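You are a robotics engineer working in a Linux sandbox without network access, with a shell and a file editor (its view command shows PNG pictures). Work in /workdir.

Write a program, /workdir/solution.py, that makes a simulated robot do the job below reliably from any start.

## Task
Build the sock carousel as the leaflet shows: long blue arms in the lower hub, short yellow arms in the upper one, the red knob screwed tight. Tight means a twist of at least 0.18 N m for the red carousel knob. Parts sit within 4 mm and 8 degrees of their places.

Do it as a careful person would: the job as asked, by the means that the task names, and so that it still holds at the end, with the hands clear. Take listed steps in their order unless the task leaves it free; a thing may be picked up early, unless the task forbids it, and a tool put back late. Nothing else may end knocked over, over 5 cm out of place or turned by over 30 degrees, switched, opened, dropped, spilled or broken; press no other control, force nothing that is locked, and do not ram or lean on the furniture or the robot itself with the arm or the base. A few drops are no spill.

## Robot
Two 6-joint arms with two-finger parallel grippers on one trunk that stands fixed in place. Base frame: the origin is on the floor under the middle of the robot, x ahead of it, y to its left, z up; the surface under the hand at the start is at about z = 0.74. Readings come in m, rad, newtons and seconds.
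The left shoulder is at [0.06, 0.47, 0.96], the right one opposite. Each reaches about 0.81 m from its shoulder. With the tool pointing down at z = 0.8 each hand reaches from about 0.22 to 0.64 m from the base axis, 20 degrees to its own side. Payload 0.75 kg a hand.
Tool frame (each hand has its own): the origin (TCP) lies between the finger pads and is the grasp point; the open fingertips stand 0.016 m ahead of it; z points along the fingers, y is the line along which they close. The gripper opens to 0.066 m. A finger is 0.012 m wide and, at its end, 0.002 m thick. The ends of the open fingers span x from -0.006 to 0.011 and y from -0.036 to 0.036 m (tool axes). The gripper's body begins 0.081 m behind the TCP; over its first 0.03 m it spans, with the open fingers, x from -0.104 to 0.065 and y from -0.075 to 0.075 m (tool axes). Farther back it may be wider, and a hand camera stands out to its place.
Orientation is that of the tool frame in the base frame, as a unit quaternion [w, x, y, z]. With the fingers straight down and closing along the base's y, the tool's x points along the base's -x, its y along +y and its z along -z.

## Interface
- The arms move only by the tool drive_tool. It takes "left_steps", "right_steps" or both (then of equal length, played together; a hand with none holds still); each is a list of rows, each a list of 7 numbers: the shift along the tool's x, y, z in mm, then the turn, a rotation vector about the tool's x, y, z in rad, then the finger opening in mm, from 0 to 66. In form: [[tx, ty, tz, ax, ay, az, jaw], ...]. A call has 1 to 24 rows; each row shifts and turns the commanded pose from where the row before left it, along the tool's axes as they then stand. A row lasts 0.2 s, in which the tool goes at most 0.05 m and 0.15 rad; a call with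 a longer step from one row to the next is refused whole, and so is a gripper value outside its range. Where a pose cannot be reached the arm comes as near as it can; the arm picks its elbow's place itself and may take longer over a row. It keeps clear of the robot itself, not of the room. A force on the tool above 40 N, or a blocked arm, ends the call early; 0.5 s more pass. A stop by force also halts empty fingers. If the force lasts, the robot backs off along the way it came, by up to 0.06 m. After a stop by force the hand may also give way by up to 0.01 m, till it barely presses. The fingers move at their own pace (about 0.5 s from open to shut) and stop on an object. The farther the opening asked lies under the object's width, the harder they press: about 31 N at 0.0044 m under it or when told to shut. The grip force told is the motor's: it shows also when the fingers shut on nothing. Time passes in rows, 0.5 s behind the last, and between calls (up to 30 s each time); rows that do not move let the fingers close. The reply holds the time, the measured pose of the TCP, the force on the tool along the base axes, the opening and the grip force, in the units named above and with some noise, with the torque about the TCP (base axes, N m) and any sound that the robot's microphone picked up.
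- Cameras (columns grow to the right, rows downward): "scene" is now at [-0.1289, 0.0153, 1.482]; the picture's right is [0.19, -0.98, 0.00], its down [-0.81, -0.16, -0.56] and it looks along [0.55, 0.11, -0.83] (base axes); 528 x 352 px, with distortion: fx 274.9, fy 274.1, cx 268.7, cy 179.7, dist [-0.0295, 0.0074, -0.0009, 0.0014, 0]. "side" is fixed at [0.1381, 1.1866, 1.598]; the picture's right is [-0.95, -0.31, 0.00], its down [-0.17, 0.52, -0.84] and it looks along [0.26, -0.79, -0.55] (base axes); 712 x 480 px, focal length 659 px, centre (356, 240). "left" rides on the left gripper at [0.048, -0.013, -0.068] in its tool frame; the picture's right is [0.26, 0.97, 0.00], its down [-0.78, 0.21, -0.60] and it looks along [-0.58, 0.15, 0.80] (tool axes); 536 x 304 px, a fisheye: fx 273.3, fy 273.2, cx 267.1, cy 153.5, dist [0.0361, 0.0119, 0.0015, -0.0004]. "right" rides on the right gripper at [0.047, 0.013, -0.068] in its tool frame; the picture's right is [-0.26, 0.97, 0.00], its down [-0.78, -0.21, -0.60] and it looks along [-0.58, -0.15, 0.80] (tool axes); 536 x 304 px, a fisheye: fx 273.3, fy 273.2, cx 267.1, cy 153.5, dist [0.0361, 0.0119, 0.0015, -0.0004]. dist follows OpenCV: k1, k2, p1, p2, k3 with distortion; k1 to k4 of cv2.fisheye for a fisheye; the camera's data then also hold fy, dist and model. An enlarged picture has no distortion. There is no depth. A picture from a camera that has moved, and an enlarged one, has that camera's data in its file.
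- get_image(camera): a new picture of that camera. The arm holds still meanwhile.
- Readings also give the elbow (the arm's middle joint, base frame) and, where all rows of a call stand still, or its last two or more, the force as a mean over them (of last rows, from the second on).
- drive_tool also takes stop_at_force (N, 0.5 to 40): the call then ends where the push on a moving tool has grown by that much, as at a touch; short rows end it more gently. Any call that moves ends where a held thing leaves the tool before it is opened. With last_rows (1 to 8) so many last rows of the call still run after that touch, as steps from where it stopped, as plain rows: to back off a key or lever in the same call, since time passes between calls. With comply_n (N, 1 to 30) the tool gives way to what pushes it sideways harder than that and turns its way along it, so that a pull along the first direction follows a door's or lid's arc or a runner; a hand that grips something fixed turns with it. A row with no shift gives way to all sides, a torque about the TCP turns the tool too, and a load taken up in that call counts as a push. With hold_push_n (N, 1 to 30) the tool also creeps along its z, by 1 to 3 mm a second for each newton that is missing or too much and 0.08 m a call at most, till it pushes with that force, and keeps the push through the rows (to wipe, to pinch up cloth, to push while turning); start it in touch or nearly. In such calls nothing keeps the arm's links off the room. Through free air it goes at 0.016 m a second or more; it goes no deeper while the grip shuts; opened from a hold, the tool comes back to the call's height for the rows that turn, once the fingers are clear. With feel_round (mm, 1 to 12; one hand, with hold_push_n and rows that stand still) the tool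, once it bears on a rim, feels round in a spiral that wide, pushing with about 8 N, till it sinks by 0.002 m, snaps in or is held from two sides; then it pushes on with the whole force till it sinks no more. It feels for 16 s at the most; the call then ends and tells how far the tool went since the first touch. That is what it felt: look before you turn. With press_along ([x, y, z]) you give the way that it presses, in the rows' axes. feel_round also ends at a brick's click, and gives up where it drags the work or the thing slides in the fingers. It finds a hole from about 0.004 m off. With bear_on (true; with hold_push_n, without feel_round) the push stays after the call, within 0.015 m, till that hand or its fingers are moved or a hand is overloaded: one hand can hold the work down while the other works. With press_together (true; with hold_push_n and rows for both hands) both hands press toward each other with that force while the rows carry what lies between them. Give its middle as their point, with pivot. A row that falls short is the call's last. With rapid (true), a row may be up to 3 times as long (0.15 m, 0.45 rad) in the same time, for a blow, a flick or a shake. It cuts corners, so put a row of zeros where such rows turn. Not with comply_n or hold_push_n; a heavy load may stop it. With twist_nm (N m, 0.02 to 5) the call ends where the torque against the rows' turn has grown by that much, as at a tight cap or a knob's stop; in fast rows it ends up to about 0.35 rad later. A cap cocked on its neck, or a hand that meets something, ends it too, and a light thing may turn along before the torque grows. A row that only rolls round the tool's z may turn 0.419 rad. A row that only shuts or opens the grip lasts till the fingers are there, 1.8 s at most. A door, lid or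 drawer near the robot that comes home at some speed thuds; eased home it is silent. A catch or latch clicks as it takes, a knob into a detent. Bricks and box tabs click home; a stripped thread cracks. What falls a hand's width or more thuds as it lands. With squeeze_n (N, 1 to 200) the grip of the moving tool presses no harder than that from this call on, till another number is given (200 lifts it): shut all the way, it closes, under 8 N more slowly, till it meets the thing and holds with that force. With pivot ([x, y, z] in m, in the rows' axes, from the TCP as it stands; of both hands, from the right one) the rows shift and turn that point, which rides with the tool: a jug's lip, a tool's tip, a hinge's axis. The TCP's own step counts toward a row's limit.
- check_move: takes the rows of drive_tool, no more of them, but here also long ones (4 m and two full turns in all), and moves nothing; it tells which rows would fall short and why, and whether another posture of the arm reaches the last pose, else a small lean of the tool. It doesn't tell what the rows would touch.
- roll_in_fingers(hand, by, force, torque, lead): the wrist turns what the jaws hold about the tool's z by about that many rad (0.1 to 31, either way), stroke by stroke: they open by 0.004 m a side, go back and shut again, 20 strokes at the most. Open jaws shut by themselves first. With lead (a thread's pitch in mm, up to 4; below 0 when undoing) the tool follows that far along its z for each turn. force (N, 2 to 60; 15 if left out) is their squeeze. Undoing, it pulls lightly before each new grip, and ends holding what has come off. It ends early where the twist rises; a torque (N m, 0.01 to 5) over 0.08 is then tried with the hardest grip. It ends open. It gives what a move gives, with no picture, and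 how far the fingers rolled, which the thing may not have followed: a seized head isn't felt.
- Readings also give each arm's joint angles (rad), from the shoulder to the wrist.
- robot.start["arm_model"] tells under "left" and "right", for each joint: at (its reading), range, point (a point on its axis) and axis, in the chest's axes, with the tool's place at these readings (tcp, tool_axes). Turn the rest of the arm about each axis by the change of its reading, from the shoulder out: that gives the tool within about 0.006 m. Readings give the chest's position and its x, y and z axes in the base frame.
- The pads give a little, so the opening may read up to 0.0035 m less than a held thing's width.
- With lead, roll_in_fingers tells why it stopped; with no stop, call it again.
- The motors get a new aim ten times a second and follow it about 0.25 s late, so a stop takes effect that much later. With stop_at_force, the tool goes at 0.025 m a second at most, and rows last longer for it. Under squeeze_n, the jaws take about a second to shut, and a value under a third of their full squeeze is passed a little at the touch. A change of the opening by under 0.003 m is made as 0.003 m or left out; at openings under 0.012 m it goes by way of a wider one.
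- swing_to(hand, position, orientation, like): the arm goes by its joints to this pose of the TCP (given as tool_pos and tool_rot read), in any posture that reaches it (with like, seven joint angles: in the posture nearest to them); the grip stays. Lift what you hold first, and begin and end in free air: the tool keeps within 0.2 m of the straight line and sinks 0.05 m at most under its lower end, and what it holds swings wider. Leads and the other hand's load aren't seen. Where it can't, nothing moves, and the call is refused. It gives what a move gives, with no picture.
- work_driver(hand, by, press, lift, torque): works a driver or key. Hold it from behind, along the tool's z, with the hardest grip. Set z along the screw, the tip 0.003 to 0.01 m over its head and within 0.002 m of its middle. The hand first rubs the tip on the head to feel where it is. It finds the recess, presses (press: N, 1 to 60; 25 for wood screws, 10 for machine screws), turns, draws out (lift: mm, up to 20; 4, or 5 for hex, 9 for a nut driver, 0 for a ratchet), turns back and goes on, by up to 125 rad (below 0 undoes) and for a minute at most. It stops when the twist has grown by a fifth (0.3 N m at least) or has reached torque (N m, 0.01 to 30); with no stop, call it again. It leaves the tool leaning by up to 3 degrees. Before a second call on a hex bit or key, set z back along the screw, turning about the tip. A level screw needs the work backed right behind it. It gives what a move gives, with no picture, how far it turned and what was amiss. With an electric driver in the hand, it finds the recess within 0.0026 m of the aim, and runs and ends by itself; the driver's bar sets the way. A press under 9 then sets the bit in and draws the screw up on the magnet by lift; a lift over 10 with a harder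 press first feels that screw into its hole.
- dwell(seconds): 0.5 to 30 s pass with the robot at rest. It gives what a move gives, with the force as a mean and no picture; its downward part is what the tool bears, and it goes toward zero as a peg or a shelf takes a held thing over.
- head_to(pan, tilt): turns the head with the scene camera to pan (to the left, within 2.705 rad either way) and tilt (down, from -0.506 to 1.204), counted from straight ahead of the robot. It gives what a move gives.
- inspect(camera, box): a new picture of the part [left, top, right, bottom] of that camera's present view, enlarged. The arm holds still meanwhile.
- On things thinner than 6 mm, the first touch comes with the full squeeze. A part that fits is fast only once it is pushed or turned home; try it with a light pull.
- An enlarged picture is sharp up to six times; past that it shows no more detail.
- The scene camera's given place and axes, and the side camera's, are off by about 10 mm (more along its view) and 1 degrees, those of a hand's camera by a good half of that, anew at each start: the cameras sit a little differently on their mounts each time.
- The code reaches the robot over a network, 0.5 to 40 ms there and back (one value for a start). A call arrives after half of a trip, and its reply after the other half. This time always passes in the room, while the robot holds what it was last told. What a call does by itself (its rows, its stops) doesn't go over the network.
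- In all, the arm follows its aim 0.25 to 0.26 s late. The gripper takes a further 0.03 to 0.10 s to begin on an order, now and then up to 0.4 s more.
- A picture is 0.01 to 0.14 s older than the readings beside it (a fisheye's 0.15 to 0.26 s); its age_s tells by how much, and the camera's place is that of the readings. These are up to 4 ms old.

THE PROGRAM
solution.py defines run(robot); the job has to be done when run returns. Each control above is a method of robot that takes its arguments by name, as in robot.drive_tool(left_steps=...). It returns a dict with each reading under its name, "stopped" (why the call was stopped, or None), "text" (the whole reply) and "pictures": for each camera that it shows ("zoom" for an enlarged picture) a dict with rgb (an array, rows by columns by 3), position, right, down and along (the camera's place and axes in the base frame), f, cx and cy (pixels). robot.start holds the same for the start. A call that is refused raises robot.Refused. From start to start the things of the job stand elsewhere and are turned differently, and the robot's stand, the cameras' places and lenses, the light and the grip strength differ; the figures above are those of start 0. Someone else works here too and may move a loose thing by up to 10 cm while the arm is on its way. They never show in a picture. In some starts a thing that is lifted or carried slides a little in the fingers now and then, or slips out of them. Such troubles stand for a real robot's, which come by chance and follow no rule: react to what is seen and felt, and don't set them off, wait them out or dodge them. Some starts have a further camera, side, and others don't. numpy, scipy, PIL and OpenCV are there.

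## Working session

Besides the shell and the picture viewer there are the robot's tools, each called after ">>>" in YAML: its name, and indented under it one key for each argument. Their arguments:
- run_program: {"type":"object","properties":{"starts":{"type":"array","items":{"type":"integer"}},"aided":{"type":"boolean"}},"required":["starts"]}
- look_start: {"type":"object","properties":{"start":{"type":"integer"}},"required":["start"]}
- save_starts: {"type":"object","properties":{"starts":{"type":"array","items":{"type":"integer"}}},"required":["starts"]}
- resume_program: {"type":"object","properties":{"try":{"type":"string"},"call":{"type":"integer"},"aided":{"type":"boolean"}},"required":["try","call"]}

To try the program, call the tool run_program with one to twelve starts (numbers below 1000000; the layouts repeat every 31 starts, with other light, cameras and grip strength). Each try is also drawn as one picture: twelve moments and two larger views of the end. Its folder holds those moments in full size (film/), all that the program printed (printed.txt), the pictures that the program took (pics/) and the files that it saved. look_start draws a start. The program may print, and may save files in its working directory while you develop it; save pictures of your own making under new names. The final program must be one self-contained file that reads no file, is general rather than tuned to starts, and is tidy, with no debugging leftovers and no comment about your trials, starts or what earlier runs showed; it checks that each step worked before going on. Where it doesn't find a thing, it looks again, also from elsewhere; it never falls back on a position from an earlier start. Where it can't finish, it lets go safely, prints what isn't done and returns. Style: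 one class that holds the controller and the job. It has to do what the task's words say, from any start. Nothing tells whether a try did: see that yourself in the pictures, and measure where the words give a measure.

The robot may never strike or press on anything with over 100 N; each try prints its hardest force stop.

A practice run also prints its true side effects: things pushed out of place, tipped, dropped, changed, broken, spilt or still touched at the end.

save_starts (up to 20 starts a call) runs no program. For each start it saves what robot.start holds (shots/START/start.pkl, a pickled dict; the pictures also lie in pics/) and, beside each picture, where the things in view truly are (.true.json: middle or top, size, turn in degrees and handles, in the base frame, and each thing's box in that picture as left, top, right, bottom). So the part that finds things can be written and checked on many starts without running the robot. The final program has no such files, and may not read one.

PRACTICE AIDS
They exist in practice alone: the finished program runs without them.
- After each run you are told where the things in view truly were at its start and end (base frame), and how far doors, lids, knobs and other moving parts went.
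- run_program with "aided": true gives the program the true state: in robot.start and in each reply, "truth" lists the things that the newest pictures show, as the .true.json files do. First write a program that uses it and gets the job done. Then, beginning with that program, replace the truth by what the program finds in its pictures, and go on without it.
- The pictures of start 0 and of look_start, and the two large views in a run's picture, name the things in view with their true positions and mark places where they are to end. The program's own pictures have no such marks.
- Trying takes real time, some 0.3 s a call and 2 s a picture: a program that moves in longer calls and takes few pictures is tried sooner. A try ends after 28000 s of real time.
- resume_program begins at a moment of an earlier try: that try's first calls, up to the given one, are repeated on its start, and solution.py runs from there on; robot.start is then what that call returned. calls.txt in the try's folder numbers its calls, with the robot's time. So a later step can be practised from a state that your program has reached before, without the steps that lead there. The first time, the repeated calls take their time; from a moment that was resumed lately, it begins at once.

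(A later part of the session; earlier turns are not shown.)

```bash
cd /workdir; cat src/10_geometry.py src/20_shapes.py src/25_models.py
```

```text
"""Builds the sock carousel.  Lengths are in mm, poses are 4 x 4 matrices in the base frame."""
import functools
import itertools
from types import SimpleNamespace

import cv2
import numpy as np
from numpy.linalg import inv, norm
from scipy.linalg import block_diag
from scipy.sparse.csgraph import dijkstra
from scipy.spatial import ConvexHull, cKDTree
from scipy.spatial.distance import cdist
from scipy.spatial.transform import Rotation

UP = np.array([0.0, 0.0, 1.0])
# A colour is a wedge: rows of weights for log(R/G), log(G/B) and the light thrown back by wood, and an offset.
COLOURS = {"blue": [(-1, -1, 0.7, -0.15), (0, -2, 1, 0.05)], "yellow": [(-2, 1, 0, -0.1), (0, 1.5, 0, -0.4)],
           "teal": [(-1, 0, 0.3, -0.15), (0, 2, 0, 0.4)], "red": [(1, -1, 0, -0.15), (1.5, 0, 0, -0.45)],
           "wood": [(1, 1, 0, -0.25)]}
EDGE_KINDS = ("rim", "dark", "edge")


class Record(SimpleNamespace):
    __eq__, __ne__, __hash__ = object.__eq__, object.__ne__, object.__hash__


# ---------------------------------------------------------------------------- poses

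def frame(place=(0, 0, 0), turn=(0, 0, 0)):
    """A pose from a place and a rotation vector or matrix."""
    pose = np.eye(4)
    pose[:3, 3] = place
    pose[:3, :3] = turn if np.ndim(turn) == 2 else cv2.Rodrigues(np.array(turn, float))[0]
    return pose


def at(x=0.0, y=0.0, z=0.0):
    pose = np.eye(4)
    pose[:3, 3] = x, y, z
    return pose


def about(axis, degrees):
    pose, c, s = np.eye(4), np.cos(np.radians(degrees)), np.sin(np.radians(degrees))
    i, j = (axis + 1) % 3, (axis + 2) % 3
    pose[i, i], pose[i, j], pose[j, i], pose[j, j] = c, -s, s, c
    return pose


def rx(degrees):
    return about(0, degrees)


def ry(degrees):
    return about(1, degrees)


def rz(degrees):
    return about(2, degrees)


def carry(pose, points):
    return np.asarray(points, float) @ pose[:3, :3].T + pose[:3, 3]


def unit(vector):
    return np.asarray(vector) / (norm(vector) + 1e-12)


def rotvec(pose):
    return Rotation.from_matrix(pose[:3, :3]).as_rotvec()


def gap(a, b):
    """Shift and rotation vector from pose a to pose b, in a's axes."""
    step = inv(a) @ b
    return np.r_[step[:3, 3], rotvec(step)]


def nudge(pose, step):
    return pose @ frame(step[:3], step[3:])


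def adjoint(relative):
    """Turns a small step of one frame into that of a frame which is fixed to it."""
    back = relative[:3, :3].T
    return np.block([[back, back @ np.cross(relative[:3, 3], np.eye(3))], [np.zeros((3, 3)), back]])


def between(a, b, share):
    return nudge(a, gap(a, b) * share)


def heading(vector):
    return np.degrees(np.arctan2(vector[1], vector[0]))


def wrap(degrees, period=360):
    return (degrees + period / 2) % period - period / 2


def angle(a, b):
    return np.degrees(np.arccos(np.clip(unit(a) @ unit(b), -1, 1)))


def swing_onto(a, b):
    """The least rotation that takes direction a to direction b."""
    return frame(turn=unit(np.cross(a, b)) * np.radians(angle(a, b)))


def placed(pose, place):
    return frame(place, pose[:3, :3])


# ---------------------------------------------------------------------------- kinematics

def links(hand, q):
    """Frames at the shoulder, the elbow, the wrist and the TCP for six joint angles in degrees."""
    shoulder = at(*hand.shoulder) @ rz(q[0]) @ ry(q[1])
    elbow = shoulder @ at(z=hand.upper) @ ry(q[2])
    wrist = elbow @ at(z=hand.fore) @ rz(q[3]) @ ry(q[4])
    return shoulder, elbow, wrist, wrist @ at(z=hand.tool) @ rz(q[5])


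def forward(hand, q):
    return links(hand, q)[3]


def jacobian(hand, q):
    """Motion of the tool, as gap() gives it, for a degree of each joint."""
    shoulder, elbow, wrist, tool = links(hand, q)
    axes = np.array([UP, shoulder[:3, 1], elbow[:3, 1], elbow[:3, 2], wrist[:3, 1], wrist[:3, 2]])
    pivots = np.array([shoulder, shoulder, elbow, wrist, wrist, wrist])[:, :3, 3]
    shifts = np.cross(axes, tool[:3, 3] - pivots)
    return np.radians(np.c_[shifts @ tool[:3, :3], axes @ tool[:3, :3]].T)


def joint_step(hand, q, step, damping=0.02):
    """The small joint motion that best makes a step of the tool; stays small near a singularity."""
    scale = np.array([1, 1, 1, 60, 60, 60])
    motion = jacobian(hand, q) * scale[:, None]
    return np.linalg.solve(motion.T @ motion + damping ** 2 * np.eye(6), motion.T @ (step * scale))


def postures(hand, pose):
    """The elbow-up joint angles that give a tool pose, whatever the joints' ranges."""
    wrist = pose[:3, 3] - hand.tool * pose[:3, 2] - hand.shoulder
    bend = (wrist @ wrist - hand.upper ** 2 - hand.fore ** 2) / (2 * hand.upper * hand.fore)
    if abs(bend) >= 1:
        return []
    bend = np.arccos(bend)
    lean = np.arctan2(norm(wrist[:2]), wrist[2]) - np.arctan2(
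        hand.fore * np.sin(bend), hand.upper + hand.fore * np.cos(bend))
    base = [heading(wrist), np.degrees(lean), np.degrees(bend)]
    rest = (rz(base[0]) @ ry(base[1] + base[2]))[:3, :3].T @ pose[:3, :3]
    found = []
    for roll in heading(rest[:, 2]), wrap(heading(rest[:, 2]) + 180):
        level = rz(-roll)[:3, :3] @ rest
        found.append(np.r_[base, roll, heading(level[[2, 0], 2]), heading(level[1, [1, 0]])])
    return found


def inverse(hand, pose, spare=4):
    """The posture within the joints' ranges that has the forearm least rolled, or None."""
    good = [q for q in postures(hand, pose)
            if (q > hand.low + spare).all() and (q < hand.high - spare).all() and abs(q[3]) < 115]
    return min(good, key=lambda q: abs(q[3]), default=None)


def hand_from(model, chest):
    """The arm's dimensions, and how its readings map to the joint angles used here."""
    moving = [0, 1, 3, 4, 5, 6]
    points = (np.array(model["point"]) + chest) * 1000
    tool = frame((np.array(model["tcp"]) + chest) * 1000,
                 Rotation.from_matrix(np.transpose(model["tool_axes"])).as_matrix())
    hand = Record(shoulder=points[1], upper=norm(points[3] - points[1]), moving=moving,
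                 fore=norm(points[5] - points[3]), tool=norm(tool[:3, 3] - points[5]))
    q = min(postures(hand, tool), key=lambda q: abs(q[3]))
    axes = tool[:3, :3] @ jacobian(hand, q)[3:]
    hand.sign = np.sign((axes.T * np.array(model["axis"])[moving]).sum(1))
    hand.zero = q - hand.sign * np.degrees(model["at"])[moving]
    ends = hand.zero[:, None] + hand.sign[:, None] * np.degrees(model["range"])[moving]
    hand.low, hand.high = ends.min(1), ends.max(1)
    hand.low[2] = 16
    return hand


def tool_reading(reply, name):
    return frame(np.array(reply[name + "_tool_pos"]) * 1000,
                 Rotation.from_quat(np.roll(reply[name + "_tool_rot"], -1)).as_matrix())


# ---------------------------------------------------------------------------- shapes

def ring(radius, z, sides=40):
    turns = np.arange(sides) * 2 * np.pi / sides
    return np.c_[radius * np.cos(turns), radius * np.sin(turns), np.full(sides, z)]


def lathe(*profile):
    return np.vstack([ring(radius, z) for radius, z in profile])


def block(xs, ys, zs):
    return np.array(list(itertools.product(xs, ys, zs)), float)


def solid(corners):
    """A convex body: its corners, its faces as half-spaces and a ball round it."""
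    hull = ConvexHull(corners)
    faces = hull.equations[np.unique(hull.equations.round(3), axis=0, return_index=True)[1]]
    middle = (corners.min(0) + corners.max(0)) / 2
    return Record(corners=corners, faces=faces, middle=middle, radius=norm(corners - middle, axis=1).max(),
                  low=corners.min(0), high=corners.max(0), triangles=corners[hull.simplices])


def skin(solids, pitch=4.0):
    """Points about a pitch apart on the surfaces of convex bodies."""
    points = []
    for triangle in np.vstack([piece.triangles for piece in solids]):
        n = int(norm(triangle - np.roll(triangle, 1, 0), axis=1).max() / pitch * 1.5) + 1
        i, j = np.nonzero(np.add.outer(np.arange(n + 1), np.arange(n + 1)) <= n)
        points.append(np.c_[i, j, n - i - j] @ triangle / n)
    points = np.vstack(points)
    points = points[np.argsort(-norm(points - points.mean(0), axis=1))]
    return points[np.unique((points / pitch).round(), axis=0, return_index=True)[1]]


def shape(kind, colour, pieces, marks=(), extras=(), rough=0.1, **more):
    """A thing's model: the convex pieces whose outline shows, marks on its top and bottom, and further pieces."""
    solids = [solid(corners) for corners in (*pieces, *extras)]
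    corners = np.vstack([piece.corners for piece in solids])
    middle = (corners.min(0) + corners.max(0)) / 2
    return Record(kind=kind, colour=colour, shown=len(pieces), solids=solids, marks=list(marks), corners=corners,
                  points=skin(solids), key=skin(solids[:len(pieces)], 12), middle=middle, radius=norm(corners - middle, axis=1).max(),
                  height=corners[:, 2].max(), rough=rough, **more)


def pierced(piece, eye, points, reach):
    """Which rays from the eye through the points meet a convex body within a share of their length."""
    start = piece.faces[:, :3] @ eye + piece.faces[:, 3]
    rate = (points - eye) @ piece.faces[:, :3].T
    cross = -start / np.where(np.abs(rate) < 1e-9, 1e-9, rate)
    enter, leave = np.where(rate < 0, cross, 0).max(1), np.where(rate >= 0, cross, np.inf).min(1)
    return enter < np.minimum(leave, reach)


def distance(piece, points, limit):
    """About how far the nearest point lies outside a convex body, up to a limit."""
    near = points[((points > piece.low - limit) & (points < piece.high + limit)).all(1)]
    if not len(near):
        return limit
    return min(limit, (near @ piece.faces[:, :3].T + piece.faces[:, 3]).max(1).min())


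def hub_shape(colour):
    slot = np.array([(12.65, -4.27, 24), (24.4, -4.27, 24), (24.4, 4.27, 24), (12.65, 4.27, 24)])
    marks = [(carry(rz(72 * i), slot), "dark") for i in range(5)] + [(ring(5.57, z), "dark") for z in (0, 24)]
    return shape("hub", colour, [lathe((28, 0), (29, 1), (29, 23), (28, 24))], marks)


def arm_shape(colour, end, pegs):
    """The origin is the middle of the tenon's root, x runs out along the bar."""
    bar = np.vstack([block((-5.25, end), (-3.2, 3.2), (0.5, 9)), block((-4.75, end - 0.5), (-3.7, 3.7), (0.5, 9)),
                     block((-4.75, end - 0.5), (-3.2, 3.2), (0, 9.5))])
    tenon = np.vstack([block((-5.45, 5.45), (-3.8, 3.8), (0, -17.6)), block((-3.8, 3.8), (-2.2, 2.2), (-20.3,))])
    return shape("arm", colour, [bar, tenon], extras=[block((x - 4.5, x + 4.5), (-3.3, 3.3), (-23, 0)) for x in pegs], end=end)


def board_shape(dowels):
    """A board with its rack of two notched rails, and its dowels."""
    rails = [block((x - 3, x + 3), (-100, 100), (8, 35)) for x in (21, 63)]
    notches = [block((x - 3, x + 3), (y + side - 2, y + side + 2), (35, 42))
               for x in (21, 63) for y in range(-80, 81, 40) for side in (-7, 7)]
    dowels = [lathe((6, 8), (6, 24)) + (x, y, 0) for x, y in dowels]
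    return shape("board", "wood", [block((-130, 130), (-125, 125), (0, 8))], extras=rails + notches + dowels,
                 half=np.array([130, 125]))


SHAPES = {
    "foot": shape("foot", None, [lathe((75, 0), (75, 11), (14, 20)), lathe((4.95, 20), (4.95, 224.4)),
                                 lathe((3.9, 224.4), (3.9, 235.6)), lathe((3.1, 235.6), (3.1, 238))]),
    "post": shape("post", None, [lathe((12, 0), (12, 75))],
                  [(ring(radius, z), kind) for radius, kind in ((12, "edge"), (6.5, "dark")) for z in (0, 75)]),
    "blue hub": hub_shape("blue"),
    "blue arm": arm_shape("blue", 121.7, (46, 80, 114)),
    "spool": shape("spool", None, [lathe((27, 10.7), (27, 13.5)), lathe((11.5, 13.5), (11.5, 56))],
                   [(ring(11.5, 56), "edge"), (ring(5.6, 56), "dark")], [lathe((11.5, 0), (11.5, 10.7))]),
    "yellow hub": hub_shape("yellow"),
    "yellow arm": arm_shape("yellow", 87.8, (46, 80)),
    "cover": shape("cover", "teal", [lathe((28, 10.7), (28, 18.8), (22.3, 23), (11, 26)), lathe((11.5, 0), (11.5, 10.7))],
                   [(ring(5.6, 26), "dark")]),
    "knob": shape("knob", "red", [lathe((9.4, 0), (9.4, 14)), lathe((14.2, 14), (14.2, 25.8), (9.7, 28))], rough=0.6),
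    "canopy": shape("canopy", None, [lathe((156, 96), (156, 129)), lathe((107, 176), (107, 209))]),
    "left board": board_shape([(-75, -16)]),
    "right board": board_shape([(-75, 89), (-75, -89)]),
}
HOLDS = {"foot": {60: 10, 90: 10, 150: 10, 215: 10}, "post": {60: 24, 45: 24}, "hub": {14: 58, 17: 58}, "spool": {42: 23, 34: 23},
         "cover": {15: 56}, "knob": {20: 29, 3: 19}}
SIDE_TILTS = {"post": 90, "hub": 90, "spool": 110, "cover": 30, "knob": 72}
SEATS = {"foot": 0, "post": 20, "blue hub": 95, "spool": 119, "yellow hub": 175, "cover": 199, "knob": 225}
PARTS = {"left": ["blue hub", "knob", *["blue arm"] * 5, "post"], "right": ["yellow hub", "cover", *["yellow arm"] * 5, "spool"]}

FINGER = np.vstack([block((-4, 9), (0.5, 3), (16,)), block((-32, 32), (0.5, 26), (-60, -81))])
FINGERS = [solid(FINGER), solid(FINGER * (1, -1, 1))]
HAND_BODY = [solid(block((-35, 35), (-75, 75), (-81, -125))), solid(block((-35, 35), (-35, 35), (-125, -200))),
             solid(block((-104, -30), (-24, 24), (-81, -140))), solid(block((25, 65), (-28, 28), (-54, -90)))]
HAND_POINTS, FINGER_POINTS = skin(HAND_BODY, 10), skin(FINGERS[:1], 6)
LOW_CORNERS = np.vstack([block((-4, 9), (-10, 10), (16,)), *(piece.corners for piece in HAND_BODY)])
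FOREARM_POINTS = np.vstack([ring(45, z, 12) for z in range(0, 331, 15)])
FOREARM = solid(np.vstack([ring(35, 0, 8), ring(35, 330, 8)]))
LEAFLET_ROOM = block((410,), range(-290, 291, 10), range(0, 301, 10))
BODY_ROOM, WRIST_RADIUS = 4, 50
TABLE, STAND_FRONT, STAND_TOP, BOARD_TOP = 740.0, 215, 835.0, 8
SLOT_RADIUS, ROD_TOP, RAIL_TOP, TENON = 18.5, 238, 35, 20.3
KNOB_GRIP, STROKE, PITCH, TWIST, ATTEMPTS = 27, 330, 1.25, 0.3, 8
TABLE_VIEW = block((260, 780), (-520, 640), (TABLE, TABLE + 60))


def finger_poses(tool, jaw):
    return tool @ at(y=jaw / 2), tool @ at(y=-jaw / 2)


def hand_bodies(jaw, load=None):
    """The convex bodies of a hand and its load: their poses in the tool's frame, and the room each is given."""
    bodies = [(pose, piece, 0) for pose, piece in zip(finger_poses(np.eye(4), jaw), FINGERS)]
    bodies += [(np.eye(4), piece, BODY_ROOM) for piece in HAND_BODY]
    return bodies + [(load.grip, piece, 0) for piece in (load.shape.solids if load else ())]


def hand_points(jaw):
    finger = FINGER_POINTS + (0, jaw / 2, 0)
    return np.vstack([HAND_POINTS, finger, finger * (1, -1, 1)])


def room_round(bodies, points, limit):
    points = points[norm(points - (0, 0, -80), axis=1) < 220 + limit]
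    for pose, piece, pad in bodies:
        limit = min(limit, distance(piece, carry(inv(pose), points), limit + pad) - pad)
    return limit


def opening(hand):
    return max(hand.jaw, hand.width)


def friction_band(hand, q):
    """How far a command has to lie from each joint's angle to move it down, and to move it up."""
    _, elbow, wrist, tool = frames = links(hand, q)
    upper, fore, tip = np.diff([pose[:3, 3] for pose in frames], axis=0) @ rz(q[0])[:3, 0] / 1000
    twist, bend = np.cross(UP, tool[:3, 2]) @ np.c_[elbow[:3, 2], wrist[:3, 1]]
    down = [-0.13, -0.25 - 4.5 * upper - 4.7 * fore - 2.3 * tip, -0.14 - 2 * fore - 0.4 * tip, -0.16, -0.18, -0.1]
    up = [0.13, 0.16 - 1.9 * upper - fore - tip, 0.29 - 0.9 * fore - 0.6 * tip, 0.15, 0.29, 0.1]
    return np.array([down, up]) - (0, 0, 0, 0.5 * twist, 0.15 * bend, 0)


def strain(q):
    """How awkward a posture is for fine work."""
    return abs(q[3]) / 8 + max(abs(q[4]) - 60, 0) / 3 + max(25 - abs(q[4]), 0) + max(45 - q[2], 0) / 2


def worth_mending(hand, error):
    """An error of place without the part along a stretched arm, which only wide swings of its joints would mend."""
    along, spare = unit(links(hand, hand.q)[2][:3, 3] - hand.shoulder), np.clip((50 - hand.q[2]) / 5, 0, 3.5)
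    return error - along * np.clip(error @ along, -spare, spare)


def slot_pose(hub_pose, k):
    return hub_pose @ rz(72 * k) @ at(SLOT_RADIUS, 0, 24)


def arm_grasps(end):
    """Ways to hold an arm: across its bar, edgewise by a peg, or over both; a skewed one squares up as the jaws shut."""
    found = []

    def add(x, z, side, offsets, width, skews, about=rx, deeper=4.5):
        square = at(x, 0, z) @ side @ ry(180 + lean) @ rz(turn)
        for offset, skew in itertools.product(offsets, skews):
            found.append(Record(tool=at(x, 0, z) @ about(skew) @ at(-x, 0, -z) @ square @ at(*offset), width=width,
                                grip=inv(square @ at(*offset)), middle=np.array([x, 0, z]), across=square[:3, 1],
                                deeper=-deeper * side[:3, 2], style=(x, z, lean, turn, side.tobytes(), offset[2]),
                                cost=abs(skew) + abs(offset[1]) / 2 + max(-z - 6, 0) + 12 * (width > 20)))

    for x, lean, turn in itertools.product((14, 22, 30, 38, 46, 54, 63, 72, 85, 100), range(-60, 61, 15), (0, 180)):
        add(x, 4.7, rx(0), [(-2, 0, -11), (-2, 0, -5)], 7.5, (0, -20, 20, -35, 35), deeper=0)
    for lean, turn, roll in itertools.product(range(-45, 46, 15), (0, 180), (90, -90, 180)):
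        back = 16 - (2.5 - 6.5 * abs(np.sin(np.radians(lean)))) / np.cos(np.radians(lean))
        offsets = [(-2.5, shift, -back) for shift in (0, -4, 4)]
        for x in 21, 28, 63, 97:
            add(x - lean / 6, 4.7, rx(roll), offsets, 7.5 if roll == 180 else 9.5, (0, -10, 10, -20, 20))
        for x, width, length in ((0, 10.9, TENON), (46, 9, 23), (80, 9, 23), (114, 9, 23)) if roll != 180 else ():
            add(x - lean / 6, 4.75 - length / 2, rx(roll), offsets[:1], 9.5 + length, (0, -20, 20), ry)
            for z in (-11, -16) if x < 100 else ():
                add(x, z, rx(roll) @ rz(90), offsets[:1], width, (0, -20, 20), ry)
    return [grasp for grasp in found if grasp.middle[0] < end - 6]


def round_grasps(model):
    """Ways to hold a round part across its axis; the steepest leans are for one that lies upside down."""
    found = []
    leans = (0, 15, 25, 32, 40, 50, 62, 70, 80, 90, 115, 140, 165, 180, -15, -30, -65)
    for (height, width), lean, back in itertools.product(HOLDS[model.kind].items(), leans, (6, 11)):
        tool = at(z=height) @ ry(180 - lean) @ at(*((0, 0, -back - 2) if model.kind == "knob" else (-2, 0, -back)))
        if room_round(hand_bodies(width + 2), carry(inv(tool), model.points), 5) > 0:
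            found += [Record(tool=rz(bearing) @ tool, width=width, grip=inv(rz(bearing) @ tool), middle=height * UP,
                             across=None, deeper=np.zeros(3), style=(height, lean, back), cost=back - 6)
                      for bearing in range(0, 360, 15)]
    return found


@functools.cache
def grasps(name):
    """Ways to hold a thing: the tool's pose in the thing's frame, and the thing's middle and width between the pads."""
    model = SHAPES[name]
    return arm_grasps(model.end) if model.kind == "arm" else round_grasps(model)


def attitudes(model, grip):
    """Poses in which a held thing can meet a level top, tipped as little as the hand's body needs, and their costs."""
    for roll in 0, 90, -90, 180:
        level = rx(roll) @ at(*-model.middle)
        fingers = (level @ inv(grip))[:3, 2]
        for tip in (0, 10, 20, 35) if fingers[2] < 0.05 else ():
            rest = frame(turn=unit(np.cross(UP, fingers)) * np.radians(tip)) @ level
            heights = carry(rest @ inv(grip), LOW_CORNERS)[:, 2]
            lowest = min(carry(rest, model.corners)[:, 2].min(), heights[:4].min())
            if heights[4:].min() > lowest + 2:
                yield at(z=-lowest) @ rest, 200 * (roll != 0) + 4 * tip
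                break


def gripped(relative, grasp):
    """A thing's pose in the tool's frame once the jaws have centred it and squared it up."""
    across = unit(relative[1, :3] * (1, 1, 0)) if grasp.across is None else grasp.across
    square = swing_onto(relative[:3, :3] @ across, np.array([0, 1, 0])) @ placed(relative, 0)
    return at(*carry(relative, grasp.middle) * (1, 0, 1)) @ square @ at(*-grasp.middle)
```

```bash
cd /workdir; cat src/30_vision.py src/32_mosaic.py src/35_search.py
```

```text
# ---------------------------------------------------------------------------- pictures

def shot_from(picture, pose):
    rgb = picture["rgb"].astype(np.float32)
    logs = np.log(cv2.GaussianBlur(rgb, (0, 0), 0.8) + 6)
    return Record(rgb=rgb, logs=logs, f=picture["f"], centre=np.array([picture["cx"], picture["cy"]]) - 0.5,
                  size=np.array(rgb.shape[1::-1]), pose=pose, layers={}, screens=[], doubt=(0.6, 0.15))


def camera_pose(picture):
    axes = np.transpose([picture["right"], picture["down"], picture["along"]])
    return frame(np.array(picture["position"]) * 1000, Rotation.from_matrix(axes).as_matrix())


def layer(shot, name, blur=0):
    """How far each pixel has a colour (0 to 1), is "tinted", "light" or "white", or its log colour (None)."""
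    if (name, blur) not in shot.layers:
        if blur:
            image = cv2.GaussianBlur(layer(shot, name), (0, 0), blur)
        elif name is None:
            image = shot.logs
        elif name == "light":
            image = shot.logs.mean(2)
        elif name == "white":
            image = shot.logs.min(2)
        elif name == "tinted":
            image = np.clip((np.ptp(shot.logs, axis=2) - 0.35) / 0.2, 0, 1)
        else:
            warmth = cv2.blur(np.clip(shot.logs[..., 0] - shot.logs[..., 2], 0, 0.7), (int(0.15 * shot.f),) * 2)
            sides = [shot.logs @ np.float32((a, b - a, -b)) + c * warmth + offset for a, b, c, offset in COLOURS[name]]
            image = np.clip(np.min(sides, 0) / 0.5, 0, 1)
        shot.layers[name, blur] = image
    return shot.layers[name, blur]


def pixels(shot, points):
    local = carry(inv(shot.pose), points)
    return local[..., :2] / np.maximum(local[..., 2:], 1) * shot.f + shot.centre


def inside(shot, spots, margin=4):
    return ((spots > margin) & (spots < shot.size - 1 - margin)).all(-1)


def sample(image, spots):
    spots = spots.astype(np.float32)
    return cv2.remap(image, spots[..., 0], spots[..., 1], cv2.INTER_LINEAR, borderMode=cv2.BORDER_REPLICATE)


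def covered(eye, points, screens, colour=None):
    """Which points are hidden by screens, or stand before a screen of their own colour."""
    hidden = np.zeros(len(points), bool)
    rays = (points - eye) / norm(points - eye, axis=1)[:, None]
    middles = np.reshape([pose[:3, :3] @ piece.middle + pose[:3, 3] - eye for pose, piece, _ in screens], (-1, 3))
    close = (middles @ rays.T) ** 2 > ((middles ** 2).sum(1) - [piece.radius ** 2 for _, piece, _ in screens])[:, None]
    for k in np.flatnonzero(close.any(1)):
        (pose, piece, tint), near = screens[k], close[k] & ~hidden
        hidden[near] = pierced(piece, (eye - pose[:3, 3]) @ pose[:3, :3], (points[near] - pose[:3, 3]) @ pose[:3, :3],
                               np.inf if colour and tint == colour else 0.998)
    return hidden


def screens_of(things):
    return [(thing.pose, piece, thing.shape.colour if k < thing.shape.shown else None)
            for thing in things for k, piece in enumerate(thing.shape.solids)]


def in_front(corners, relative, near=20):
    """The corners of a convex body in a pose relative to a camera, once its part behind a near plane is cut off."""
    depths = carry(relative, corners)[:, 2] - near
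    front, back = depths >= 0, depths < 0
    share = depths[front, None] / (depths[front, None] - depths[back])
    cuts = corners[front, None] + share[..., None] * (corners[back] - corners[front, None])
    return np.vstack([corners[front], cuts.reshape(-1, 3)])


def outline(thing, shot, others=(), pitch=6):
    """Points in a thing's frame on its visible edges, their outward normals in the picture, and their kinds."""
    model, eye = thing.shape, shot.pose[:3, 3]
    lines = [(piece.corners, "rim") for piece in model.solids[:model.shown]]
    local = carry(inv(thing.pose), eye)
    lines += [(corners, kind) for corners, kind in model.marks
              if (local[2] - corners[0, 2] if corners[0, 2] else -local[2]) > 0.12 * norm(local[:2])]
    found, relative = [np.zeros((0, 7))], inv(shot.pose) @ thing.pose
    for k, (corners, kind) in enumerate(lines):
        corners = in_front(corners, relative)
        if not len(corners):
            continue
        spots, depths = pixels(shot, carry(thing.pose, corners)), carry(relative, corners)[:, 2]
        first = cv2.convexHull(spots.astype(np.float32), returnPoints=False)[:, 0]
        second = np.roll(first, -1)
        sides = spots[second] - spots[first]
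        lengths = norm(sides, axis=1) + 1e-9
        along = np.arange(pitch / 2, lengths.sum(), pitch)
        side = np.searchsorted(np.cumsum(lengths), along)
        rest, first, second = (np.cumsum(lengths)[side] - along) / lengths[side], first[side], second[side]
        share = (1 - rest) * depths[first] / ((1 - rest) * depths[first] + rest * depths[second])
        points = corners[first] + share[:, None] * (corners[second] - corners[first])
        normals = (sides[:, ::-1] * (1, -1) / lengths[:, None])[side]
        found.append(np.c_[points, normals, np.full(len(side), EDGE_KINDS.index(kind)), np.full(len(side), k)])
    found = np.vstack(found)
    found = found[inside(shot, pixels(shot, carry(thing.pose, found[:, :3])))]
    world = carry(thing.pose, found[:, :3])
    depth = (world - eye) @ shot.pose[:3, 2]
    beside = world + found[:, 3:5] @ shot.pose[:3, :2].T * (2.5 * depth / shot.f)[:, None]
    beside += (eye - world) * (0.7 / depth)[:, None]
    screens, rim = screens_of([thing, *others]) + shot.screens, found[:, 5] == 0
    hidden = np.zeros(len(found), bool)
    hidden[rim] = covered(eye, beside[rim], screens, model.colour)
    hidden[~rim] = covered(eye, beside[~rim], screens)
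    found = found[~hidden]
    return Record(points=found[:, :3], normals=found[:, 3:5], kinds=found[:, 5], line=found[:, 6])


def contrast(shot, colour, kinds, step, blur=0):
    """How well the step from outside to inside fits each edge point's kind, from -1 to 1."""
    def of_kind(kind):
        if kind == "dark":
            return np.clip(-step(layer(shot, "light", blur)) / 0.6, -1, 1)
        if kind == "rim" and colour:
            return step(layer(shot, colour, blur))
        return np.minimum(norm(step(layer(shot, None, blur)), axis=-1) / 0.5, 1)

    return sum((kinds == k)[:, None] * of_kind(kind) for k, kind in enumerate(EDGE_KINDS) if k in kinds)


def find_edges(thing, shot, edge, reach):
    """The picture's edges within a reach of pixels across an outline, and their weights."""
    spots = pixels(shot, carry(thing.pose, edge.points))
    shifts = np.arange(-reach - 3, reach + 3.1, 0.5)
    probes = spots[:, None] + shifts[:, None] * edge.normals[:, None]

    def step(image):
        row = sample(image, probes)
        return (row[:, :-8] + row[:, 1:-7] + row[:, 2:-6] - row[:, 6:-2] - row[:, 7:-1] - row[:, 8:]) / 3

    fitting = np.maximum(contrast(shot, thing.shape.colour, edge.kinds, step) - 0.03, 0)
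    strength = np.sqrt(fitting * norm(step(shot.rgb), axis=-1) / 150)
    shifts, each = shifts[4:-4], np.arange(len(spots))
    best = np.argmax((strength * np.exp(-0.5 * (shifts / reach) ** 2))[:, 1:-1], 1) + 1
    before, peak, after = strength[each, best - 1], strength[each, best], strength[each, best + 1]
    shift = shifts[best] + np.clip(0.25 * (before - after) / np.minimum(before - 2 * peak + after, -1e-6), -0.5, 0.5)
    return spots + shift[:, None] * edge.normals, np.clip((peak - 0.03) / 0.15, 0, 1)


def edge_terms(thing, shot, edge, hits):
    """How far the outline lies from the found edges, and how it moves with the thing and with the camera."""
    relative = inv(shot.pose) @ thing.pose
    local = carry(relative, edge.points)
    miss = ((hits - local[:, :2] / local[:, 2:] * shot.f - shot.centre) * edge.normals).sum(1)
    slope = np.c_[edge.normals, -(edge.normals * local[:, :2]).sum(1) / local[:, 2]] * shot.f / local[:, 2:]
    own = slope @ relative[:3, :3]
    return miss, np.c_[own, np.cross(edge.points, own)], -np.c_[slope, np.cross(local, slope)]


def spread(millimetres, degrees, relative=np.eye(4)):
    """The covariance of a pose, from its doubts along the axes of a frame in which it is the relative pose."""
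    lever = adjoint(relative) * np.r_[np.broadcast_to(millimetres, 3), np.radians(np.broadcast_to(degrees, 3))]
    return lever @ lever.T


def with_arms(hub, doubt, arms):
    """The covariance of the poses of a hub and of the arms that sit in its slots with some play."""
    lever = np.vstack([adjoint(inv(hub.pose) @ body.pose) for body in (hub, *arms)])
    return lever @ doubt @ lever.T + block_diag(np.zeros((6, 6)), *[spread((0.4, 0.4, 1.5), 1.5)] * len(arms))


def fit(things, doubts, shots, reaches=(12, 8, 5, 3, 2, 2)):
    """Moves the things, and the cameras within their doubts, till the outlines lie on the pictures' edges.

    Sets the match of each thing and picture (the share of outline that was found); gives the poses' covariance.
    """
    bodies = [*things, *shots]
    priors = [body.pose for body in bodies]
    stiffness = inv(block_diag(*doubts, *(spread(*shot.doubt) for shot in shots)))
    for reach in reaches:
        pairs = []
        for (i, thing), (j, shot) in itertools.product(enumerate(things), enumerate(shots, len(things))):
            edge = outline(thing, shot, [other for other in things if other is not thing], 5 + reach / 2)
            rough = thing.shape.rough * shot.f / norm((thing.pose - shot.pose)[:3, 3])
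            if len(edge.points):
                pairs.append((i, j, edge, rough, *find_edges(thing, shot, edge, reach + int(rough))))
        for _ in range(3):
            normal, tally = stiffness.copy(), np.zeros((len(bodies), 2))
            pull = stiffness @ np.concatenate([gap(body.pose, prior) for body, prior in zip(bodies, priors)])
            for i, j, edge, rough, hits, weights in pairs:
                miss, *slopes = edge_terms(bodies[i], bodies[j], edge, hits)
                tally[[i, j]] += (weights * (np.abs(miss) < 1.1 + rough)).sum(), len(miss)
                scale = np.hypot(0.4 * reach, rough)
                weights = weights / (1 + (miss / scale) ** 2) ** 2 / (1.25 * scale) ** 2
                slopes, index = np.hstack(slopes), np.r_[6 * i:6 * i + 6, 6 * j:6 * j + 6]
                normal[np.ix_(index, index)] += slopes.T @ (slopes * weights[:, None])
                pull[index] += slopes.T @ (weights * miss)
            for body, step in zip(bodies, np.linalg.solve(normal, pull).reshape(-1, 6)):
                body.pose = nudge(body.pose, step)
    for body, (found, total) in zip(bodies, tally):
        body.match, body.score = found / max(total, 20), 2 * found - total
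    return inv(normal)[:6 * len(things), :6 * len(things)]


def slide(thing, shots, shifts, grain, others=()):
    """For each shift of a thing, how well its outline then fits the pictures, seen at a grain in mm."""
    total, count = np.zeros(len(shifts)), np.zeros(len(shifts))
    for shot in shots:
        size = np.clip(grain * shot.f / norm(carry(thing.pose, thing.shape.middle) - shot.pose[:3, 3]), 1, 16)
        edge = outline(thing, shot, others, max(5, 2 * size))
        if not len(edge.points):
            continue
        spots = pixels(shot, carry(thing.pose, edge.points)[:, None] + shifts)
        across = edge.normals[:, None] * max(size, 1.5)

        def step(image):
            return sample(image, spots - across) - sample(image, spots + across)

        seen = inside(shot, spots, 1)
        total += (contrast(shot, thing.shape.colour, edge.kinds, step, round(size / 2)) * seen).sum(0)
        count += (0.5 + 0.5 * seen).sum(0)
    return total / np.maximum(count, 10)


def turned(thing, turn):
    """The pose of a thing after a turn about the vertical through its middle."""
    middle = carry(thing.pose, thing.shape.middle)
    return at(*middle) @ rz(turn) @ at(*-middle) @ thing.pose


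def best_move(thing, shots, shifts, turns=(0,), others=()):
    """The pose, of all with one of the shifts and turns, in which a thing fits the pictures best."""
    poses = [turned(thing, turn) for turn in turns]
    scores = np.array([slide(Record(shape=thing.shape, pose=pose), shots, shifts, 2, others) for pose in poses])
    scores -= 0.002 * norm(shifts, axis=1) + 0.001 * np.minimum(np.abs(turns), 9)[:, None]
    turn, shift = np.unravel_index(scores.argmax(), scores.shape)
    return at(*shifts[shift]) @ poses[turn]


def across(shot, thing, span):
    """Shifts of a thing square to the line of sight."""
    return grid(span, 1.5) @ swing_onto(UP, carry(thing.pose, thing.shape.middle) - shot.pose[:3, 3])[:3, :3].T


def register(things, options, shots, span=12, tie=0.1, others=()):
    """Gives things that set of poses, and the cameras those shifts, with which they fit the pictures best.

    The things but the first may lie off their poses, at a cost for each mm.
    """
    results = []
    for poses in options:
        trial = [Record(shape=thing.shape, pose=pose) for thing, pose in zip(things, poses)]
        total, moves = -0.02 * norm(gap(things[0].pose, poses[0])[3:]), []
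        for shot in shots:
            shifts = across(shot, trial[0], span)
            first, *rest = [slide(one, [shot], shifts, 2, [other for other in (*trial, *others) if other is not one])
                            for one in trial]
            costs = tie * cdist(shifts, shifts)
            scores = first + sum((score - costs).max(1) for score in rest) - 0.003 * norm(shifts, axis=1)
            total, moves = total + scores.max(), moves + [shifts[scores.argmax()]]
        results.append((total, poses, moves))
    _, poses, moves = max(results, key=lambda result: result[0])
    for thing, pose in zip(things, poses):
        thing.pose = pose
    for shot, move in zip(shots, moves):
        shot.pose = at(*-move) @ shot.pose


def grid(span, pitch):
    steps = np.arange(-(span // pitch), span // pitch + 1) * pitch
    return block(steps, steps, (0,))


def boxes_over(spots, size, most, aspect):
    """Boxes within a picture of a size, at most about so many pixels high, that together hold the spots."""
    low, high = np.clip(spots.min(0), 0, size), np.clip(spots.max(0), 0, size)
    counts = np.maximum(np.ceil((high - low) / (aspect, 1) / most), 1).astype(int)
    half = np.clip((((high - low) / counts + 10) / (aspect, 1)).max(), 60, size[1]) / 2 * np.array([aspect, 1])
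    middles = [np.clip(low + (high - low) * (np.array(k) + 0.5) / counts, half, size - half) for k in np.ndindex(*counts)]
    return [[int(value) for value in (*(middle - half), *(middle + half))] for middle in middles]


def stitched(tiles):
    """One picture from enlarged parts of the same view."""
    f = np.mean([tile["f"] for tile in tiles])
    corners = np.array([(np.array([(0, 0), tile["rgb"].shape[1::-1]]) - (tile["cx"], tile["cy"])) * f / tile["f"]
                        for tile in tiles])
    centre = -corners[:, 0].min(0)
    size = tuple((corners[:, 1].max(0) + centre).astype(int).tolist())
    total = np.zeros((size[1], size[0], 4), np.float32)
    for tile in tiles:
        scale, (rows, columns, _) = f / tile["f"], tile["rgb"].shape
        shift = centre - 0.5 - scale * (np.array([tile["cx"], tile["cy"]]) - 0.5)
        weight = np.outer(np.bartlett(rows), np.bartlett(columns))[..., None]
        part = cv2.warpAffine(np.float32(np.dstack([tile["rgb"] * weight, weight])), np.c_[scale * np.eye(2), shift], size)
        both = (part[..., 3] > 0.005) & (total[..., 3] > 0.005)
        if both.sum() > 200:
            part[..., :3] *= (total[both, :3] / total[both, 3:]).mean(0) / (part[both, :3] / part[both, 3:]).mean(0)
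        total += part
    return {**tiles[0], "rgb": total[..., :3] / (total[..., 3:] + 1e-9), "f": f, "cx": centre[0], "cy": centre[1]}


# ---------------------------------------------------------------------------- searching

PLAN = np.dstack([*np.mgrid[250:820:2.0, -620:700:2.0], np.zeros((285, 660))])


def silhouette(shot, screens):
    mask = np.zeros(shot.size[::-1], np.float32)
    for pose, piece, _ in screens:
        corners = carry(pose, piece.corners)
        if carry(inv(shot.pose), corners)[:, 2].min() > 10:
            hull = cv2.convexHull(np.clip(pixels(shot, corners) * 16, -1e5, 1e5).astype(np.int32))
            cv2.fillConvexPoly(mask, hull, 1, shift=4)
    return mask


def unexplained(shot, things):
    """1 where a picture shows neither the robot nor one of the things."""
    mask = (shot.rgb.max(2) > 0) * (1 - silhouette(shot, shot.screens + screens_of(things)))
    return cv2.erode(mask, np.ones((5, 5)), borderValue=0)


def merit(thing, doubt, shots, masks):
    """Fits a thing, and tells how much of the pictures it then explains."""
    model, shots = thing.shape, [Record(**vars(shot)) for shot in shots]
    fit([thing], [doubt], shots, (10, 7, 5, 3, 2))
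    if model.kind in ("board", "foot"):
        return thing.score
    area, tint = 1e-9, 0
    for shot, mask in zip(shots, masks):
        covers = (mask * silhouette(shot, screens_of([thing])[:model.shown])) > 0
        grain = (norm((thing.pose - shot.pose)[:3, 3]) / shot.f) ** 2
        area += covers.sum() * grain
        tint += np.minimum(layer(shot, model.colour or "tinted")[covers], 0.6).sum() * grain
    if model.colour:
        return (tint - 0.15 * area) * thing.match
    wrong = max(tint / area - 0.3, 0) * 3
    thing.match -= wrong
    return thing.score - 500 * wrong


def tenon_shown(arm, shots):
    """How much the pictures speak for (below 0: against) an arm's tenon being where its pose has it."""
    points, colour, total = carry(arm.pose, block((-2, 2), (0,), range(-5, -18, -3))), arm.shape.colour, 0
    for shot in shots:
        spots = pixels(shot, points)
        seen = inside(shot, spots) & (sample(shot.rgb, spots[None])[0].max(1) > 0)
        seen &= ~covered(shot.pose[:3, 3], points, shot.screens + screens_of([arm])[:1], colour)
        total += (np.minimum(sample(layer(shot, colour), spots[None])[0], 0.5) - 0.25)[seen].sum()
    return total


def same_bar(arm, turn, roll):
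    """The pose of an arm whose bar lies in the same place, turned end for end or rolled."""
    bar = at(arm.shape.end / 2 - 2.6, 0, 4.7)
    return arm.pose @ bar @ rz(turn) @ rx(roll) @ inv(bar)


def refitted(thing, pose, shots):
    """A copy of a thing, fitted to the pictures from a pose on."""
    trial, views = Record(**{**vars(thing), "pose": pose}), [Record(**vars(shot)) for shot in shots]
    arm = thing.shape.kind == "arm"
    fit([trial], [spread(3, (8, 2, 2) if arm else 4)], views, (10, 7, 5, 3, 2))
    trial.merit = 8 * trial.match + (tenon_shown(trial, views) if arm else 0)
    return trial


def right_way_round(thing, shots):
    """Of all ways in which a thing can fill about the same room, the one that the pictures bear out best."""
    if thing.shape.kind == "knob":
        middle = at(*thing.shape.middle)
        poses = thing.pose, thing.pose @ middle @ rx(180) @ inv(middle)
        return max((refitted(thing, pose, shots) for pose in poses), key=lambda trial: trial.merit)
    if thing.shape.kind == "arm":
        poses = [same_bar(thing, turn, roll) for turn, roll in itertools.product((0, 180), (0, 90, 180, 270))]
        best = max((refitted(thing, pose, shots) for pose in poses), key=lambda trial: trial.merit)
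        rolled = [refitted(best, same_bar(best, 0, roll), shots) for roll in (-20, -10, 10, 20)]
        return max([best, *rolled], key=lambda trial: trial.match + 0.03 * (trial is best))
    return thing


def plan_view(shots, masks, name, z, pale=False):
    """The mean of the pictures' layers as they would look from straight above if all lay at one height."""
    total, count = 0, 0.5
    for shot, mask in zip(shots, masks):
        spots = pixels(shot, PLAN + z * UP)
        seen, view = sample(mask, spots), sample(layer(shot, name, 1), spots)
        seen *= 1 - sample(layer(shot, "tinted"), spots) * pale
        usual = 0 if name in COLOURS else np.median(view[seen > 0.5])
        total, count = total + seen * (view - usual), count + seen
    return np.float32(total / count)


def stencil(length, width, rounding, rim, turn):
    """A filter for a rounded rectangle against the rim round it."""
    steps = np.arange(-(np.hypot(length, width) // 4 + rim), np.hypot(length, width) // 4 + rim + 1) * 2
    local = np.abs(carry(rz(-turn), block(steps, steps, (0,)))[:, :2]) - (length / 2, width / 2) + rounding
    outside = norm(np.maximum(local, 0), axis=1) + np.minimum(local.max(1), 0) - rounding
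    body, ring_round = np.clip(0.5 - outside / 2, 0, 1), np.clip(rim / 2 + 0.5 - np.abs(outside - 1 - rim / 2), 0, 1)
    return np.float32(body / body.sum() - ring_round / ring_round.sum()).reshape(len(steps), -1)


def blobs(shots, masks, sign, region, count):
    """The poses in a region at which the pictures show a sign most clearly."""
    best, poses = np.full(PLAN.shape[:2], -np.inf), np.zeros((*PLAN.shape[:2], 2))
    filters = [sign.polarity * stencil(*sign.outline, turn) for turn in sign.turns]
    for z in sign.heights:
        view = plan_view(shots, masks, sign.layer, TABLE + z, sign.pale)
        for turn, kernel in zip(sign.turns, filters):
            response = cv2.filter2D(view, -1, kernel)
            poses[response > best] = TABLE + z, turn
            best = np.maximum(best, response)
    best[~region], found = -np.inf, []
    for _ in range(count):
        index = np.unravel_index(best.argmax(), best.shape)
        found.append(at(*PLAN[index][:2], poses[index][0]) @ rz(poses[index][1]))
        best[(np.abs(carry(inv(found[-1]), PLAN)[..., :2]) < np.array(sign.outline[:2]) / 2 + 10).all(-1)] = -np.inf
    return found


def signs(model):
    """What gives a thing away from above, with the poses that it may then have; the usual ones come first."""
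    def sign(name, outline, heights, anchor, rests=(np.eye(4),), turns=(0,), polarity=1, count=2, trust=1.0):
        return Record(layer=name, outline=outline, heights=heights, turns=turns, polarity=polarity, count=count, trust=trust,
                      poses=[rest @ at(*-np.array(anchor)) for rest in rests], pale=name == "light" and polarity > 0)

    if model.kind == "board":
        return [sign("wood", (260, 250, 0, 16), [8], 8 * UP, turns=range(-15, 16, 3), count=1)]
    if model.kind == "foot":
        return [sign("light", (150, 150, 75, 20), [10], 10 * UP, polarity=-1)]
    if model.kind == "arm":
        rests = [rz(turn) @ rx(roll) for turn in (0, 180) for roll in (0, 90, -90, 180)]
        return [sign(model.colour, (model.end + 5, 10, 0, 8), [8, 20, 32, 41], (model.end / 2 - 2.6, 0, 4.7), rests,
                     range(0, 180, 4), count=3)]
    fallen = [ry(180)] + [rz(turn) @ ry(SIDE_TILTS[model.kind]) for turn in range(0, 360, 30)]
    if model.colour:
        width = max(HOLDS[model.kind].values())
        rests = [rz(turn) for turn in (range(0, 72, 9) if model.kind == "hub" else (0,))]
        return [sign(model.colour, (width, width, width / 2, 10), [20], 16 * UP, rests),
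                sign(model.colour, (width, width, width / 2, 10), [20], model.middle, fallen, count=1, trust=0.7)]
    found = [sign("white", (10, 10, 5, 5), model.height + np.array([0, 8]), model.height * UP, polarity=-1, count=3)]
    for name, polarity in ("light", 1), ("tinted", -1):
        if model.kind == "post":
            found.append(sign(name, (75, 22, 0, 10), [12, 20], model.middle, [ry(-90)], range(-90, 90, 10), polarity, 3))
        else:
            found.append(sign(name, (46, 46, 23, 10), [24], model.middle, fallen, polarity=polarity))
    return found
```

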